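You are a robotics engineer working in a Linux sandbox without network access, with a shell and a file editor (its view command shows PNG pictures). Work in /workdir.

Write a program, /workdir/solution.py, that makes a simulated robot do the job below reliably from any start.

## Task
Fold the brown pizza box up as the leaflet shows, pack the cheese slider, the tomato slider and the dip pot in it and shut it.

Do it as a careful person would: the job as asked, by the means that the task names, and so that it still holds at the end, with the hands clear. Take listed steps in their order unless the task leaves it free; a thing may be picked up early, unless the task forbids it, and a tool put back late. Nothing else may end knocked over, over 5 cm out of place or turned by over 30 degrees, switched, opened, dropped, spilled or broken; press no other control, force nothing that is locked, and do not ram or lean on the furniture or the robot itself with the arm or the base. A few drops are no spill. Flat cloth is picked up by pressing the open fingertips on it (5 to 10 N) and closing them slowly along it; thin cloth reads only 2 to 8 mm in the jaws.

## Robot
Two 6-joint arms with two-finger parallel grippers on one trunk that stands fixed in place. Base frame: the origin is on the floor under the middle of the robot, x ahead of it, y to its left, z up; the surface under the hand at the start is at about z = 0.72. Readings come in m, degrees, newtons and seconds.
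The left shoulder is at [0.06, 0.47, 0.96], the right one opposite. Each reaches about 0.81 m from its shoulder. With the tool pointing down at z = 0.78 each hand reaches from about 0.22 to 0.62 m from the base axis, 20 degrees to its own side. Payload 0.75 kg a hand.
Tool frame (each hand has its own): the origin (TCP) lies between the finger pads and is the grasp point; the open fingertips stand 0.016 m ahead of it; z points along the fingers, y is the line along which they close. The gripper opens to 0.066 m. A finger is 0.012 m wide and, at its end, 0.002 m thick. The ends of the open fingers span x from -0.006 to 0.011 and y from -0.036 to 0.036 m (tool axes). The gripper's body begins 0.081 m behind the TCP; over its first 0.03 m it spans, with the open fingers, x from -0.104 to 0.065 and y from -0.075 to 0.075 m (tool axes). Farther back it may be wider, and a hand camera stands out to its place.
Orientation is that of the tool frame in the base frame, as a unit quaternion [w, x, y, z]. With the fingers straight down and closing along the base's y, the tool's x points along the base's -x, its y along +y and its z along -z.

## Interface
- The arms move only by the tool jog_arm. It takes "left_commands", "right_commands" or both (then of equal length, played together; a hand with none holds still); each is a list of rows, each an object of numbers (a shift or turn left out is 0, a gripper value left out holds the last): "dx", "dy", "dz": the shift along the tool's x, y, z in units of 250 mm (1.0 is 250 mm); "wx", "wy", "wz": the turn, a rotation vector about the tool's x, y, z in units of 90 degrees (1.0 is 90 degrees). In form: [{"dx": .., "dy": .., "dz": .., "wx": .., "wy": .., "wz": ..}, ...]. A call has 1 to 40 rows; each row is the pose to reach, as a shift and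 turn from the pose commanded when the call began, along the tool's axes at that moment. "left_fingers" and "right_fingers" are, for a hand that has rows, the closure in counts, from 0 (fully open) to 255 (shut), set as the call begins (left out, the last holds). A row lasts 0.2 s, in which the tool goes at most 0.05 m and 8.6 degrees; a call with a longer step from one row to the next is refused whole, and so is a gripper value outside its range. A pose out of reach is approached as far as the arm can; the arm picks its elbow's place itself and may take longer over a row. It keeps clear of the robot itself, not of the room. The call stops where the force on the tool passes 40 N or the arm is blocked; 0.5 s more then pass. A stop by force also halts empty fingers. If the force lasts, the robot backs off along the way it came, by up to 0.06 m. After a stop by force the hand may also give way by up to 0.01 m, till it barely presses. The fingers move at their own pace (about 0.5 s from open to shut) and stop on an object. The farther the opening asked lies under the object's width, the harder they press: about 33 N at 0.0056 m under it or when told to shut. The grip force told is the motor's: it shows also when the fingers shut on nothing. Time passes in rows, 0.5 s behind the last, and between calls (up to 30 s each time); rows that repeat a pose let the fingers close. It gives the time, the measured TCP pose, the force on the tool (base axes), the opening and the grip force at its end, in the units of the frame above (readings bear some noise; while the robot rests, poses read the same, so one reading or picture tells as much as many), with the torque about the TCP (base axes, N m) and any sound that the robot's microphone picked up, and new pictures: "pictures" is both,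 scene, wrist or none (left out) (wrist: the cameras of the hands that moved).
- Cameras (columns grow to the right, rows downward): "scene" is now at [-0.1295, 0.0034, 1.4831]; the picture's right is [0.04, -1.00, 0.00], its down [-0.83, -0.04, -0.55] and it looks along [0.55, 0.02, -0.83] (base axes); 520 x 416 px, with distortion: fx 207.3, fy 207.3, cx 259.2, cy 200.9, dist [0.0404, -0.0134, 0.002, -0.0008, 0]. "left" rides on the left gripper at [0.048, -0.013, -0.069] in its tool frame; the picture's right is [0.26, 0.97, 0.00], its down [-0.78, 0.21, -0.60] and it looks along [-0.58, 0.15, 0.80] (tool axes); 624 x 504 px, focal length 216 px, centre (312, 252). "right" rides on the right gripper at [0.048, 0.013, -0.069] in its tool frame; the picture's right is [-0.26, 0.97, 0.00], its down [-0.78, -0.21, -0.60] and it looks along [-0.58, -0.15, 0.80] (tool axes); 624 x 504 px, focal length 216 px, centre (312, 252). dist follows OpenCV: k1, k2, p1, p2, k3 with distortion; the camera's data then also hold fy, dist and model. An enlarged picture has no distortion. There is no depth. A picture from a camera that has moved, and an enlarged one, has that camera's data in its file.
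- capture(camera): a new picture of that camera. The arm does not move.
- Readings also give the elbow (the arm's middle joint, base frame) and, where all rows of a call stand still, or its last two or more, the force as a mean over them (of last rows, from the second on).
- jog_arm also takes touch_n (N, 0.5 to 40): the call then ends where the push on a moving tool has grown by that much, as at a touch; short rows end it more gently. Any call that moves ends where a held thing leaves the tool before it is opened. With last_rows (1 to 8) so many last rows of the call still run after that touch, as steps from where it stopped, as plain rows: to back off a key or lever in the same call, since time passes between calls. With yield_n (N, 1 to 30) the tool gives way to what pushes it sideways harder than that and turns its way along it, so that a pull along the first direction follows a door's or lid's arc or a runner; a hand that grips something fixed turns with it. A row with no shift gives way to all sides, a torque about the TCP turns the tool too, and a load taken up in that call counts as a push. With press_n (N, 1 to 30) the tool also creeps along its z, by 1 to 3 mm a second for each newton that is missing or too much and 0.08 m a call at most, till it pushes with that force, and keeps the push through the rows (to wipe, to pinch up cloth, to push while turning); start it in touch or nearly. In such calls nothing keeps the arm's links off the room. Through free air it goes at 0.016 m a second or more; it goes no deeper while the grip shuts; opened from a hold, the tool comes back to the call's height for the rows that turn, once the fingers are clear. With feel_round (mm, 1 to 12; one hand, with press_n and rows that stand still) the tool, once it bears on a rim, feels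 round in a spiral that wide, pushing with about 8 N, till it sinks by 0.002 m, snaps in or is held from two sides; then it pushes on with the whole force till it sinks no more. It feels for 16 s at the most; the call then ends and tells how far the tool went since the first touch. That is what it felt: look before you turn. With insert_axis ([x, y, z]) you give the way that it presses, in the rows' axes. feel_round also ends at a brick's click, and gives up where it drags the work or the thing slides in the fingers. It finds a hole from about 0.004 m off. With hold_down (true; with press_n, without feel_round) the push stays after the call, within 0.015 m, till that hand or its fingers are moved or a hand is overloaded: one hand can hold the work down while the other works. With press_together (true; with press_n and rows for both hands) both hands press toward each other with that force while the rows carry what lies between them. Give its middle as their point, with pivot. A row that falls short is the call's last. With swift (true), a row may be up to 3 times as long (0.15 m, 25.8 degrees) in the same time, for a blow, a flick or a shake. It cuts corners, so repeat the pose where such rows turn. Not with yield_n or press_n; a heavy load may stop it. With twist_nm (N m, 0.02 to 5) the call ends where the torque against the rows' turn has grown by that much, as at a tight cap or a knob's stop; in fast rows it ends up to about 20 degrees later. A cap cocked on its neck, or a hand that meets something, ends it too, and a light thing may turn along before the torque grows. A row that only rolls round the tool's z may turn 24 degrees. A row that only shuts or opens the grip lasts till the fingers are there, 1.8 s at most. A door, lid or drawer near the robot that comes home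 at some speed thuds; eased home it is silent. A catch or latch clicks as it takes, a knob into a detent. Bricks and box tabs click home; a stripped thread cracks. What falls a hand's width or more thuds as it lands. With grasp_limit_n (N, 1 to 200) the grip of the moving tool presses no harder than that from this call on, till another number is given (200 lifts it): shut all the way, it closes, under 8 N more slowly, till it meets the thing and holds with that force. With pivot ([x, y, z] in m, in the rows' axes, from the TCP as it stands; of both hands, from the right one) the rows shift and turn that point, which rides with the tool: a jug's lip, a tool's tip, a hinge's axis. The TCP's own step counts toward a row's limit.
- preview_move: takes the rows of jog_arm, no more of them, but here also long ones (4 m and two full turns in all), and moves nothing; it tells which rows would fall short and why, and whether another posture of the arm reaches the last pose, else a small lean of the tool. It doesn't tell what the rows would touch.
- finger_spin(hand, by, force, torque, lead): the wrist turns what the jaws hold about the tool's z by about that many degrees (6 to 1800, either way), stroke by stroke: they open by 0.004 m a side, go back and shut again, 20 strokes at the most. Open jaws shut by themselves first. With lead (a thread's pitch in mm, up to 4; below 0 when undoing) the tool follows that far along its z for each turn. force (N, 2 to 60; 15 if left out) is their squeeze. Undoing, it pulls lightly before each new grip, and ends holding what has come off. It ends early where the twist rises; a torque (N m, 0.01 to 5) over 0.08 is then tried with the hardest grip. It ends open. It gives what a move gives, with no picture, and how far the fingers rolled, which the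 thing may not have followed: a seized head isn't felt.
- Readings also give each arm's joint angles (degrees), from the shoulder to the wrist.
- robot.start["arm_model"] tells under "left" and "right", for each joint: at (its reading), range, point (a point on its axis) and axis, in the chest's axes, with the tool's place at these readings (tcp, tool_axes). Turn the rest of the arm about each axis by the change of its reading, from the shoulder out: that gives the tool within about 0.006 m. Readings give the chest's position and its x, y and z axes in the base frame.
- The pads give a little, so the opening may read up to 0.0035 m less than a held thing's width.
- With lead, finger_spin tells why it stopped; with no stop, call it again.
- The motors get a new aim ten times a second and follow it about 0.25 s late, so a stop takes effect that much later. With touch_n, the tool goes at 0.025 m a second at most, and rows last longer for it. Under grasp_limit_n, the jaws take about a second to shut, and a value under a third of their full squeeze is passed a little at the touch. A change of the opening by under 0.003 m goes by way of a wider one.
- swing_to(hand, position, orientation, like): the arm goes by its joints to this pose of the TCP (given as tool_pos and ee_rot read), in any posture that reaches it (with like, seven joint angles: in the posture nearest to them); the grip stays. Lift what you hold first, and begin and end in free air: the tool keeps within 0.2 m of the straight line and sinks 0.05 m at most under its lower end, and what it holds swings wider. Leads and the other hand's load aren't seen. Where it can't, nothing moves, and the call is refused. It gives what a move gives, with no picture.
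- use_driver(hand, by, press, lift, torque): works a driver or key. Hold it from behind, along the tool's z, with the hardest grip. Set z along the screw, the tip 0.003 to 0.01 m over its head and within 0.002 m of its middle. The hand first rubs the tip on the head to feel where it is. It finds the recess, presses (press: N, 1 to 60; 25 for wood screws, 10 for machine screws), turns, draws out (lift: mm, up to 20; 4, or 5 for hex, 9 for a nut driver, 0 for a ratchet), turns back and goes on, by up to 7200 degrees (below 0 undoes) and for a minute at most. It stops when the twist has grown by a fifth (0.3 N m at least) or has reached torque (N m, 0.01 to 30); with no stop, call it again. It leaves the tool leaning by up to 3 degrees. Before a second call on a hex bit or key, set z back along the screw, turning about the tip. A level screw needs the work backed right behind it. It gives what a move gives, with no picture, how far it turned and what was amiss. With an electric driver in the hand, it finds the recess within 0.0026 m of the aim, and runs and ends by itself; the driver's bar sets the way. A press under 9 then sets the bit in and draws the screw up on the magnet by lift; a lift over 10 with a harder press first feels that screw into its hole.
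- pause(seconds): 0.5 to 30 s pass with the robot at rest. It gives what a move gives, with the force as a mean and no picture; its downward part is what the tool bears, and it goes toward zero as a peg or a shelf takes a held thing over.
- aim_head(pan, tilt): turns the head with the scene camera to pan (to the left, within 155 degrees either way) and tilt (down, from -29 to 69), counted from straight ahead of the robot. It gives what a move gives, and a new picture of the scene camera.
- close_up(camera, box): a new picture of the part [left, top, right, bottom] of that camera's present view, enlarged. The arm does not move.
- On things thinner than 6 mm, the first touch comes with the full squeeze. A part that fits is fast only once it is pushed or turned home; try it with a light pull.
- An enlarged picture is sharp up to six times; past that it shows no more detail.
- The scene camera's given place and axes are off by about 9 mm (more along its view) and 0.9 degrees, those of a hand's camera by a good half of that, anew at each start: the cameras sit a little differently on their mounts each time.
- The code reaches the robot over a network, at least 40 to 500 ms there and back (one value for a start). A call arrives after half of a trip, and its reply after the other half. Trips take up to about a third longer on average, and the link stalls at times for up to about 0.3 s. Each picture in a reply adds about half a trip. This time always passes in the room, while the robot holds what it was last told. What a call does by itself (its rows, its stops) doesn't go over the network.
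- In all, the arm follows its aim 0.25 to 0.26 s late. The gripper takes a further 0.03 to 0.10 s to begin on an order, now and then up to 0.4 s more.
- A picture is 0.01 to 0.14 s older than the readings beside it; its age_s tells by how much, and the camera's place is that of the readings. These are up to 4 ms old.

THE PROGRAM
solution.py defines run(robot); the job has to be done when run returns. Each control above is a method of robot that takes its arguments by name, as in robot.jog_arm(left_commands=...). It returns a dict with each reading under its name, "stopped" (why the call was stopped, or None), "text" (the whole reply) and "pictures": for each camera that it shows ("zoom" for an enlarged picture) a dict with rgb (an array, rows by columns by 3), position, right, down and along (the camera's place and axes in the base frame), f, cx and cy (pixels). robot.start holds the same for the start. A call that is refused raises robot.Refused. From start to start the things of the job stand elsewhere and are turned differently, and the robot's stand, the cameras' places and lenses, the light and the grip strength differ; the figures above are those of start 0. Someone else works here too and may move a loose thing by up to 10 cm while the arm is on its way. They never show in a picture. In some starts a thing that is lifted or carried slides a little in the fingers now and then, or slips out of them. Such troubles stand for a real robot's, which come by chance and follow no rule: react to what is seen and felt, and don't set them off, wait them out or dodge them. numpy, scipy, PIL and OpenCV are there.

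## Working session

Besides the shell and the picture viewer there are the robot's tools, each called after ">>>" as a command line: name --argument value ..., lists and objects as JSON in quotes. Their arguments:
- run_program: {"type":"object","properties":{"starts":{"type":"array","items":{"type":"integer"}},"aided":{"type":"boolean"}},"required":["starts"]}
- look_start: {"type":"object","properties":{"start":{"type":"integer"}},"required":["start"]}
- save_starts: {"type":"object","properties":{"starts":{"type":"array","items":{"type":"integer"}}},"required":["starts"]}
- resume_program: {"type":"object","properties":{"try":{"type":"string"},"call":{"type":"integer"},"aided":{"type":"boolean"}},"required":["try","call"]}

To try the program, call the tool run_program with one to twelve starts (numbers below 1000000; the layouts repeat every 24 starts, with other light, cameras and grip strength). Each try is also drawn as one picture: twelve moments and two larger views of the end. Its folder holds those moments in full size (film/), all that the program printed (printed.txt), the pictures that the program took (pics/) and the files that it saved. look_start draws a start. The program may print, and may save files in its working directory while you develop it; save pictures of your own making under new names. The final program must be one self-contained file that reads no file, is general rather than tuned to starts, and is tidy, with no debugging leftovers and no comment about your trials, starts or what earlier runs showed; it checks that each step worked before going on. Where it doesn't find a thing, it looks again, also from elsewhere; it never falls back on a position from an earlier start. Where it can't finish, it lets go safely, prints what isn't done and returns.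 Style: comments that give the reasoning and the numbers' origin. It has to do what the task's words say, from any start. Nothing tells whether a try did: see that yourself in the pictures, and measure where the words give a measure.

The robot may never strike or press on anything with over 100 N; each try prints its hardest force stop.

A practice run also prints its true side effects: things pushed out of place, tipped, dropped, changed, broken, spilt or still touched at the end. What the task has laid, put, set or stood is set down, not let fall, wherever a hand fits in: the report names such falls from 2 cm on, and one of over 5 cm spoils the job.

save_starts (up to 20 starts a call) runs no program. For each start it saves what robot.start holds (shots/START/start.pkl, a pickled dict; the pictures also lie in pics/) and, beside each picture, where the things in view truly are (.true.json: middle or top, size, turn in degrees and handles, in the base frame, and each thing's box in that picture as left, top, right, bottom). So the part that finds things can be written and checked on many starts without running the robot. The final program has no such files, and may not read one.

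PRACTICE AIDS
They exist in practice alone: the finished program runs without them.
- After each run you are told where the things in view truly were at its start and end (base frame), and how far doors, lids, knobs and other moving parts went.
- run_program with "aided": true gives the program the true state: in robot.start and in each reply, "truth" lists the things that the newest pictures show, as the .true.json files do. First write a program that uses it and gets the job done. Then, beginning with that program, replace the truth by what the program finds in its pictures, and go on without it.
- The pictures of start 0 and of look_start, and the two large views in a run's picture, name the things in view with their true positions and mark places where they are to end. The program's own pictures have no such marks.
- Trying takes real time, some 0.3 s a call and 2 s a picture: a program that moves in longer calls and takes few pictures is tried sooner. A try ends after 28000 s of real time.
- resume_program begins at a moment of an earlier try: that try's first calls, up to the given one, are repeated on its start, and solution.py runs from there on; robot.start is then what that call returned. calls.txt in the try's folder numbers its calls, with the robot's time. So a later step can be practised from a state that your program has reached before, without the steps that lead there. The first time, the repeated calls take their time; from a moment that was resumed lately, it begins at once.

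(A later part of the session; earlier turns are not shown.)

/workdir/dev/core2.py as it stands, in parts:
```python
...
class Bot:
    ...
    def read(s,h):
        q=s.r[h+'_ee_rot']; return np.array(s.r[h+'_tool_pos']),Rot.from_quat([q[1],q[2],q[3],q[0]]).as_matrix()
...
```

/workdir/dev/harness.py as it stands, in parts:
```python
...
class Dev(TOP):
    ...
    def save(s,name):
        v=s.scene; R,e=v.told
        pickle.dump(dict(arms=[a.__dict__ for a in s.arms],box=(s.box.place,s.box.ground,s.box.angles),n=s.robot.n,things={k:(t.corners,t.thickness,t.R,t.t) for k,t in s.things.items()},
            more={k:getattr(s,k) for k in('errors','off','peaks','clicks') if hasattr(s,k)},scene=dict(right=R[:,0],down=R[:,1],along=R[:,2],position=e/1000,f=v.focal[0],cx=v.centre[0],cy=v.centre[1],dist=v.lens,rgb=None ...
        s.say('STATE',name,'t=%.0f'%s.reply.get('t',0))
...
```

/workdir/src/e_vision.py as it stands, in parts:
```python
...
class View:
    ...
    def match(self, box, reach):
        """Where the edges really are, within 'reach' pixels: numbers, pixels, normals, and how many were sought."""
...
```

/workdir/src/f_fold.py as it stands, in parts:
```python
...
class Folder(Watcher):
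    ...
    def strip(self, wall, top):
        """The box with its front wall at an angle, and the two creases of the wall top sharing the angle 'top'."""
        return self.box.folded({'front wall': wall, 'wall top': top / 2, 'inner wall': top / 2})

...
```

```bash
cd /workdir; python3 - <<'E'
import glob,re
for f in sorted(glob.glob('runs/0[45]*/log.txt')+glob.glob('runs/06*/log.txt')):
    t=open(f).read()
    i=t.find('STEP shut the lid')
    if i<0: continue
    for part in t[i:].split('team apart')[1:]:
        L=part.split('\n')
        h=[l for l in L if ' l tip' in l][:1]
        r=[re.search(r'err (\[.*?\]) ff (\[.*?\]).*gap ([\d.]+) grip ([\d.]+)',l) for l in L if ' r tip' in l]
        g=[m[4] for m in r if re.match(r'\[-[2-6] ',m[2])]
        o=[l for l in L if '  L ' in l]
        print(f[5:19],h and re.search(r'tip (\[.*?\])',h[0])[1],g,o and o[0][8:90])
E
sed -n 140,175p src/d_motion.py
```

```text
057_start107/l [91 85 59] ['0.5', '1.2', '2.3', '3.2', '4.6']  BAD [0.84] [355 -100 72] b BW=89 F=90 IW=96 L=90 WT=84 | err [ 3.1 -2.  -0. ] F-1
057_start116/l [90 80 59] ['1.1', '1.1', '1.5', '2.7', '5.6']  BAD [0.84] [358 -105 69] b BW=90 F=89 L=91 | err [0.1 0.3 0.1] F+11
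057_start118/l [90 86 59] ['0.9', '0.9', '1.1', '4.3', '6.1']  BAD [0.86] [364 -95 70] b BW=88 F=88 L=92 | err [ 1.3 -1.9 -0. ] F-27 W++3
057_start72/lo [91 81 55] ['0.3', '1.1', '1.9', '2.6', '2.4']  BAD [0.73] [365 -112 68] b F=86 L=94 | err [-1.2 -0.6  0.3] L-3 F+12 FE+-4 S-+3
057_start73/lo [91 81 57] ['1.3', '1.4', '1.6', '2.5', '3.1']  BAD [0.9] [364 -97 67] b BW=88 F=87 L=93 | err [ 0.9 -1.3  0.2] F-15 S-+5
057_start75/lo [90 86 59] ['0.7', '0.9', '1.2', '4.1', '6.5']  BAD [0.86] [367 -95 70] b dz 25 F=87 L=93 | err [-1.7 -6.5  0.1] L-9 F-11 S-+4
057_start75/lo [88 80 59] ['0.1', '0.0', '0.0', '0.0', '0.0']  BAD [0.86] [368 -92 69] b BW=88 IW=92 WT=87 | err [ 0.3 -0.3  0.3] F-25 S+-3 S-+4
057_start79/lo [91 86 59] ['0.9', '0.7', '1.0', '2.6', '3.2']  BAD [0.84] [343 -120 71] b F=87 L=93 | err [ 2.1 -0.7  0.4] F-15 S++5 S-+5
057_start80/lo [91 86 59] ['1.2', '0.9', '1.5', '3.4', '2.8']  BAD [0.85] [368 -100 69] b BW=88 F=87 L=93 | err [-1.   0.8  0.2] F-15
057_start98/lo [92 82 58] ['0.1', '1.7', '0.8', '3.5', '6.4']  BAD [0.84] [358 -105 69] b dz 24 F=87 L=92 | err [-0.9 -6.6  0. ] L-8 F-11 S+-4 S
061_start236/l [89 88 59] ['1.1', '1.7', '1.5', '4.2', '7.0']  BAD [0.85] [362 -105 66] b dz 6 F=86 L=94 | err [ 0. -1.  0.] F-13
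061_start238/l [84 87 60] ['1.3', '1.6', '0.8', '3.6', '6.1']  BAD [0.9] [358 -96 66] b BW=90 F=89 L=92 | err [ 2.  -2.6  0. ] F-13 S-+3
061_start240/l [92 87 56] ['0.9', '1.3', '1.3', '2.4', '6.8']  BAD [0.91] [364 -95 67] b F=88 L=92 | err [-2.3  0.4  0. ] F-16 W++3
061_start241/l [90 89 58] ['1.1', '1.5', '1.7', '2.9', '3.0']  BAD [0.86] [353 -104 66] b BW=88 F=86 L=94 | err [ 0.6 -1.  -0. ] F-17 S-+4 W-+3
061_start243/l [89 81 59] ['0.8', '1.3', '1.2', '2.8', '3.4']  BAD [0.88] [359 -99 67] b BW=88 F=86 IW=97 L=94 | err [-0.3 -0.4  0.3] F+10 S-+3
061_start245/l [95 84 56] ['0.6', '1.6', '2.4', '2.2', '2.2']  BAD [0.87] [358 -113 68] b F=87 L=93 | err [ 1.6 -0.   0.3] F-19 S+-3 FE+-5 S-+5 
061_start252/l [94 87 56] ['0.5', '0.1', '0.6', '0.3', '0.3']  BAD [0.67] [360 -125 67] b F=28 IW=93 L=54 WT=87 | err [ 0.8  1.3 -0.2] L+10 F+76
061_start252/l [95 81 55] ['0.0', '0.1', '0.0', '0.0', '0.0']  BAD [0.84] [346 -156 67] b dz 65 L=50 | err [16.  33.5  0. ] L+31 F+80 FE+-3 FE-+
061_start253/l [91 81 58] ['1.1', '1.8', '1.4', '4.2', '8.4']  BAD [0.88] [363 -98 68] b F=87 L=92 | err [-0.5 -1.2  0.2] F-19
061_start255/l [89 88 59] ['1.0', '1.5', '1.2', '2.2', '2.5']  BAD [0.83] [355 -100 67] b F=87 IW=97 L=93 S-=90 | err [-0.1 -1.9  0.1] F-17 S++4
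        rows = self.straight(arm, ways or [Way(*arm.pose(), arm.force)])
        paths = {arm: rows + rows[-1:] * rest}
        holder = self.other(arm)
        if holder.force[2] < 0 and any(force.any() for _, force in rows):
            leans = [-force[:2] * holder.brace / max(norm(force[:2]), 2 * holder.brace) for _, force in rows]
            paths[holder] = [(holder.q, np.r_[lean, holder.force[2]]) for lean in leans]
        self.play(paths, None if gap is None else {arm: gap}, **options)

    def settle(self, arm):
        """In free air: put what the arm is off its aim into the next commands."""
        arm.q = arm.measured()
        arm.sent = arm.command_for(arm.q, arm.force)

    def room(self):
        return [PLATE, *self.things.values()]

    def rate(self, arm, R, tips, gap, boxes, touched=(), cost=0.0, keep=30):
        """The best of many strokes, whose tip passes tips[:, k] with axes R or R[:, k] while the box is boxes[k].

        The fingers may touch the named panels and come down to the table; all else should stay 25 mm off.
        """
        q = arm.solve(tips, R if R.ndim == 4 else R[:, None])
        room = joint_room(q).min(1)
        smooth = abs(np.diff(q, axis=1, prepend=q[:, :1])).max((1, 2)) < 2.2
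        index = np.flatnonzero((room > 0) & smooth)
        q, cost = q[index], np.broadcast_to(cost, len(R))[index]
        balls = arm.balls(q, gap)
        clear = np.minimum(clearance(balls, self.room()), clearance(balls, [TABLE_TOP], FINGER_COUNT)).min(1)
        near = clear < 45
        clear[near] = np.minimum(clear[near], arm.off_plate(q[near], gap).min(1))
        for k, box in enumerate(boxes):
            at = balls[:, min(k, q.shape[1] - 1)]
            clear = np.minimum(clear, clearance(at, box.solids(), FINGER_COUNT))
            clear = np.minimum(clear, clearance(at, box.solids(*touched), 2) + 10)
        score = (np.minimum(clear, 25) + 3 * np.minimum(clear - 10, 0) + 0.5 * np.minimum(room[index], 15)
                 - cost - 1.5 * abs(q[:, 0] - arm.q).max(1))
```

```bash
cd /workdir; awk '$1>=290 && $1<=372' runs/061_start247/log.txt | cut -c1-190
```

```text
291    l tip [183 91 5] err [-3 -0 1] ff [-13 -0 -5] F [16 3 8] gap 42.8 grip 6.2
292    l tip [177 87 36] err [1 1 -1] ff [-7 -0 -2] F [12 -0 -1] gap 42.0 grip 4.1
293    l tip [70 84 76] err [-1 2 1] ff [-3 -0 0] F [8 9 1] gap 41.2 grip 1.6
301    L [0.75] [315 -202 50] b FE+=94 FE-=93 FW=52 WT=2 | err [-0.2 -0.4  0.2] FE+-5
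301 team apart 32: l 22 at [200 50] z [-6 -37] | r 29 at [-45 -20] z [1 -4]
305    r tip [-46 -20 3] err [-1 0 -0] ff [0 0 -24] F [-4 -1 25] gap 0.0 grip 16.1
310    l tip [111 46 75] err [13 -4 -4] ff [0 0 -1] F [5 6 2] gap 55.6 grip 0.1
311    l tip [109 40 67] err [24 -10 -1] ff [0 0 -2] F [8 6 4] gap 55.6 grip 0.0
312    l tip [99 40 62] err [19 -10 4] ff [0 0 -3] F [6 7 9] gap 56.0 grip 0.0
313    l tip [88 39 57] err [13 -11 6] ff [0 0 -3] F [4 6 8] gap 49.2 grip 0.9
314    l tip [88 40 58] err [9 -10 5] ff [0 0 -5] F [1 -2 8] gap 38.8 grip 0.9
315    l tip [88 40 57] err [10 -10 4] ff [0 0 -5] F [2 -4 8] gap 38.8 grip 1.1
316    l tip [97 45 50] err [13 -5 -4] ff [0 0 -7] F [1 -3 2] gap 27.6 grip 0.0
317    l tip [97 46 49] err [15 -4 -5] ff [0 0 -7] F [3 -5 1] gap 27.2 grip 0.1
318    l tip [95 46 49] err [11 -4 -0] ff [0 0 -10] F [4 3 12] gap 27.6 grip 1.8
319    l tip [95 46 49] err [13 -4 -0] ff [0 0 -10] F [5 3 11] gap 27.2 grip 0.7
320    l tip [92 46 49] err [8 -4 6] ff [0 0 -10] F [5 8 16] gap 27.6 grip 2.1
321    l tip [91 45 49] err [9 -5 5] ff [0 0 -10] F [5 9 16] gap 27.6 grip 1.8
322    l tip [87 45 50] err [3 -5 13] ff [0 0 -8] F [7 14 19] gap 24.8 grip 0.8
323    l tip [84 45 49] err [2 -5 12] ff [0 0 -8] F [5 7 17] gap 25.2 grip 1.5
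324    l tip [79 44 49] err [-4 -6 20] ff [0 0 -5] F [6 14 20] gap 24.4 grip 0.1
325 | stopped in row 3 (left hand): the force on the tool passed its limit at 40 N (the readings are from after the stop); the commanded pose is now the measured one
325 miss Trouble on the way to fold the front wall until both tabs click: stopped in row 3 (left hand): the force on the tool passed its limit at 40 N (the readings are from after the stop);
337    L BAD [0.54, 0.49, 0.66] [313 -206 50] b BE+=93 FW=68 S+=68 S-=67 WT=13 | err [-0.2 -1.8  0.1] S++12 FE+-4 BE+-8 S-+4
337 team apart 37: l 23 at [162 50] z [-6 -41] | r 29 at [-45 -20] z [-2 -1]
341    r tip [-47 -19 3] err [-2 1 0] ff [0 0 -24] F [-2 -2 24] gap 0.0 grip 16.6
346    l tip [103 46 76] err [5 -4 -2] ff [0 0 -1] F [4 8 1] gap 55.6 grip 0.0
347    l tip [92 45 70] err [6 -5 1] ff [0 0 -2] F [5 6 4] gap 55.6 grip 0.0
348    l tip [83 45 63] err [4 -5 4] ff [0 0 -3] F [3 7 6] gap 56.0 grip 0.8
349    l tip [77 44 58] err [2 -6 6] ff [0 0 -3] F [2 3 7] gap 49.2 grip 0.8
350    l tip [81 45 56] err [2 -5 4] ff [0 0 -5] F [-1 -3 6] gap 39.2 grip 1.7
351    l tip [91 46 53] err [7 -4 -1] ff [0 0 -7] F [-1 -6 4] gap 28.8 grip 1.8
352    l tip [91 46 53] err [9 -4 -1] ff [0 0 -7] F [2 -2 4] gap 28.8 grip 1.9
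353    l tip [94 46 48] err [9 -4 -1] ff [0 0 -10] F [3 2 10] gap 27.6 grip 2.4
354    l tip [93 46 48] err [10 -4 -1] ff [0 0 -10] F [3 4 10] gap 27.2 grip 1.7
355    l tip [90 46 48] err [6 -4 5] ff [0 0 -10] F [5 9 15] gap 27.2 grip 2.3
356    l tip [88 46 47] err [6 -4 4] ff [0 0 -10] F [6 10 16] gap 27.2 grip 2.2
357    l tip [102 50 24] err [18 0 -13] ff [0 0 -8] F [6 6 5] gap 24.4 grip 0.0
358    l tip [103 50 24] err [21 0 -13] ff [0 0 -8] F [5 5 -0] gap 24.0 grip 0.0
359    l tip [101 46 23] err [19 -4 -5] ff [0 0 -5] F [7 9 5] gap 24.0 grip 0.0
360    l tip [101 46 22] err [21 -4 -6] ff [0 0 -5] F [8 8 6] gap 24.0 grip 0.1
361    l tip [104 38 21] err [23 -12 4] ff [0 0 -2] F [11 11 8] gap 26.4 grip 0.0
362    l tip [103 36 19] err [24 -14 3] ff [0 0 -2] F [9 8 7] gap 26.4 grip 0.1
363    l tip [103 34 16] err [23 -16 7] ff [0 0 -3] F [6 4 9] gap 28.0 grip 0.0
364    l tip [92 38 19] err [10 -12 7] ff [0 0 3] F [-2 -10 -2] gap 0.0 grip 17.4
366    l tip [100 53 3] err [4 3 -8] ff [0 0 -10] F [0 1 4] gap 0.0 grip 17.6
367    l tip [100 53 2] err [4 3 -7] ff [0 0 -18] F [1 1 12] gap 0.0 grip 17.4
```

```bash
cd /workdir; python3 - <<'E'
import glob,re
for f in sorted(glob.glob('runs/05[5-9]*/log.txt')+glob.glob('runs/06*/log.txt')):
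    t=open(f).read()
    i=t.find('STEP fold the front wall'); j=t.find('STEP fold the back wall')
    if i<0: continue
    parts=t[i:j].split('team apart')
    for k,part in enumerate(parts[1:]):
        L=part.split('\n')
        r=[re.search(r'tip (\[.*?\]) err \[(\S+) (\S+) (\S+)\] ff (\[.*?\]).*gap ([\d.]+) grip ([\d.]+)',l) for l in L if ' tip ' in l][1:]
        if len(r)<8: continue
        prev=[l for l in parts[k].split('\n') if '  L ' in l][-1:]
        o=[l for l in L if '  L ' in l]
        pr=' '.join(re.findall(r'(?:FW|WT|IW)=\S+|FE[+-]=\S+',prev[0])) if prev else ''
        print(f[5:17].strip('/l'),pr,'|',' '.join(m[2] for m in r[:11]),'| z',' '.join(m[4] for m in r[:14]),'|', part.count('click'), 'STOP'*('limit' in part))
        if '247' in f: break
E
```

```text
059_start103 FE+=94 FE-=94 FW=52 WT=5 | 12 14 11 10 3 5 0 -1 -2 -3 -3 | z -1 2 2 2 2 2 2 5 7 13 23 19 3 1 | 2 
059_start105 FE+=93 FE-=93 FW=51 IW=8 WT=11 | 7 8 6 6 -0 -1 -1 0 0 1 -1 | z -0 1 2 2 2 0 2 -0 5 8 6 | 1 
059_start105 FE+=90 FE-=89 IW=29 WT=56 | -1 5 9 13 7 10 13 17 22 27 33 | z -2 1 12 19 18 17 11 10 10 7 3 3 -4 -4 | 1 
059_start105 FE+=94 FE-=94 FW=30 WT=73 | -1 -2 -3 0 0 1 4 6 5 7 4 | z -0 1 -1 -2 2 2 -1 -2 -4 -4 -2 -3 -2 -4 | 2 
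059_start113 FE+=93 FE-=93 FW=52 IW=13 WT=13 | 6 7 6 6 1 1 1 1 1 1 1 | z 0 1 2 2 2 3 4 5 1 3 6 | 1 
059_start113 FE+=89 FE-=89 IW=29 WT=55 | -4 -3 -5 2 2 1 4 6 4 6 3 | z -0 -0 -0 -1 -1 -1 -4 -4 -7 -7 -5 -6 -5 -3 | 2 
059_start115 FE+=92 FE-=92 FW=51 IW=14 WT=13 | 5 6 5 6 1 3 3 3 4 4 1 | z 2 1 1 2 1 -0 -0 1 2 -1 -0 3 4 3 | 2 
059_start119 FE+=92 FE-=91 FW=51 | 4 3 1 2 2 2 3 2 -0 -1 0 | z -0 -0 -0 1 -1 -4 1 1 2 5 9 6 2 4 | 2 
059_start85 FE+=90 FE-=90 FW=51 IW=8 WT=16 | -1 4 7 6 6 0 1 1 2 0 -0 | z 1 0 2 2 2 2 -0 0 2 5 1 6 6 3 | 2 
059_start89  | 7 8 8 7 3 4 5 1 2 -0 0 | z -2 -1 -2 -1 -1 -2 -2 1 3 5 8 9 7 3 | 2 
059_start91 FE+=89 FE-=89 FW=46 IW=15 WT=13 | -4 3 5 5 4 1 3 5 1 2 0 | z -1 -1 -0 0 -1 -1 -0 -1 1 7 -4 1 2 | 1 
059_start91 FW=52 IW=29 WT=55 | -2 2 -3 1 -4 -4 -2 -3 -4 -4 | z -0 1 14 21 17 13 17 22 26 33 | 1 STOP
059_start91 FE+=93 FE-=93 | -2 -2 -4 1 1 1 5 7 4 6 5 | z -1 -1 0 -1 2 3 -3 -4 -7 -7 -6 -7 -6 -3 | 2 
059_start92 FE+=93 FE-=92 FW=51 IW=3 WT=8 | 11 14 12 11 4 6 0 1 -0 -1 -1 | z 0 5 6 7 6 6 5 5 5 11 14 9 | 1 
059_start92 FE+=90 FE-=90 IW=25 WT=56 | -1 -1 -4 -1 1 -1 4 5 4 6 1 | z -0 -0 1 0 1 2 -2 -3 -6 -7 -5 -6 -5 1 | 2 
059_start94 FE+=94 FE-=93 FW=51 IW=7 WT=18 | 6 5 5 5 0 3 6 3 4 2 -1 | z 0 1 2 3 4 0 0 1 1 7 11 14 11 | 1 
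059_start94 FE+=89 FE-=89 IW=26 WT=56 | -4 -3 -4 -3 -4 -4 3 2 1 -0 -4 | z 0 -1 -0 1 1 2 -2 -4 0 5 -1 3 5 4 | 2 
059_start96 FE+=90 FE-=91 FW=51 WT=4 | 13 16 12 12 4 6 0 1 2 -0 0 | z 1 4 4 5 6 6 3 3 4 9 9 10 | 1 
059_start96 FW=49 IW=26 WT=55 | 1 8 15 23 21 24 20 22 28 35 32 | z -4 -1 6 12 9 8 5 5 2 -4 -2 -3 -3 -4 | 1 
059_start96 FE+=93 FE-=93 FW=30 WT=75 | 15 9 -1 -1 -2 -4 -6 4 6 3 6 | z 4 11 15 14 16 16 19 13 13 17 17 21 21 26 | 1 STOP
059_start96 FE+=89 FE-=89 FW=50 IW=20 | -0 -0 -1 2 1 1 5 7 4 6 2 | z -5 -5 -5 -6 -4 -3 -6 -6 -9 -9 -10 -9 -9 -2 | 2 
059_start97 FE+=93 FE-=93 FW=51 WT=6 | -3 12 13 10 9 2 1 2 1 0 0 | z -0 1 4 5 3 3 2 2 3 1 6 8 | 1 
059_start97 FE+=90 FE-=90 IW=26 WT=55 | -0 -0 -2 0 -0 -0 4 6 2 2 0 | z 0 -0 -0 -1 2 1 -3 -3 -6 -5 -2 -2 1 4 | 2 
061_start236 FE+=92 FE-=92 FW=51 IW=3 WT=16 | 7 8 7 7 1 2 4 5 2 -1 -0 | z 2 3 4 4 3 2 2 2 5 5 10 13 11 8 | 2 
061_start238 FE+=93 FE-=93 FW=52 IW=4 WT=8 | 7 6 4 4 1 1 2 1 -1 -2 -2 | z 1 3 3 3 4 3 6 5 10 6 9 5 2 3 | 2 
061_start240 FE+=91 FE-=91 FW=51 IW=10 WT=17 | 6 8 7 7 0 3 3 5 2 1 1 | z 0 0 1 2 2 1 1 1 2 2 3 6 5 3 | 2 
061_start241 FE+=91 FE-=91 FW=51 IW=12 WT=11 | 5 6 4 4 0 6 8 2 3 5 -0 | z -1 -0 -2 -0 -1 1 1 2 3 2 4 9 9 8 | 2 
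061_start242 FE+=93 FE-=93 FW=51 IW=4 WT=8 | 10 12 10 11 2 2 2 2 -1 -2 -2 | z -3 -0 1 3 3 1 3 6 -2 3 7 3 1 1 | 2 
061_start243 FE+=90 FE-=90 FW=51 IW=12 WT=13 | 6 8 7 7 3 5 7 3 5 2 -1 | z 1 1 2 2 3 -0 -0 1 1 4 1 5 9 6 | 2 
061_start245 FE+=93 FE-=94 FW=52 IW=2 WT=7 | -2 8 10 8 8 -1 -2 0 0 -0 -1 | z -1 1 3 4 5 5 4 4 2 -1 -0 4 3 1 | 2 
061_start247 FE+=94 FE-=93 FW=52 WT=2 | 13 24 19 13 9 10 13 15 11 13 8 | z -4 -1 4 6 5 4 -4 -5 -0 -0 6 5 13 12 | 1 STOP
061_start252 FE+=93 FE-=93 FW=51 WT=5 | 9 9 7 7 -0 -3 -3 -0 -3 -3 -2 | z 1 4 5 6 5 4 4 4 9 6 5 3 2 3 | 2 
061_start253 FE+=90 FE-=90 FW=51 IW=4 WT=20 | 5 6 6 6 1 2 3 5 2 1 3 | z -1 -0 -0 -0 -1 -2 -7 -7 -4 -3 0 4 2 0 | 2 
061_start255 FE+=93 FE-=92 FW=51 IW=3 WT=7 | 13 16 13 13 6 8 2 2 1 2 2 | z 0 3 2 3 4 3 2 2 2 2 5 7 6 4 | 2 
061_start256 FE-=90 FW=51 IW=10 WT=14 | 6 7 6 6 3 4 6 4 6 3 5 | z 0 2 1 1 1 -2 -1 1 1 6 6 12 16 5 | 3 
```

```bash
cd /workdir; ls runs/061_start247/pics | awk -F_ '$1>=295 && $1<=340' | grep png; python3 - <<'E'
from PIL import Image
import glob
fs=[f for f in sorted(glob.glob('runs/061_start247/pics/*.png')) if 295<=int(f.split('/')[-1].split('_')[0])<=340]
fs=fs[:3]+fs[-3:]
W=Image.new('RGB',(624*3,504*2))
for i,f in enumerate(fs):
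    im=Image.open(f).convert('RGB').resize((624,504)); W.paste(im,(i%3*624,i//3*504))
W.save('/tmp/m.png'); print(fs)
E
```

```text
295_zoom.png
296_left.png
297_right.png
300_zoom.png
315_zoom.png
316_left.png
317_right.png
321_zoom.png
329_zoom.png
330_left.png
331_right.png
334_zoom.png
['runs/061_start247/pics/295_zoom.png', 'runs/061_start247/pics/296_left.png', 'runs/061_start247/pics/297_right.png', 'runs/061_start247/pics/330_left.png', 'runs/061_start247/pics/331_right.png', 'runs/061_start247/pics/334_zoom.png']
```

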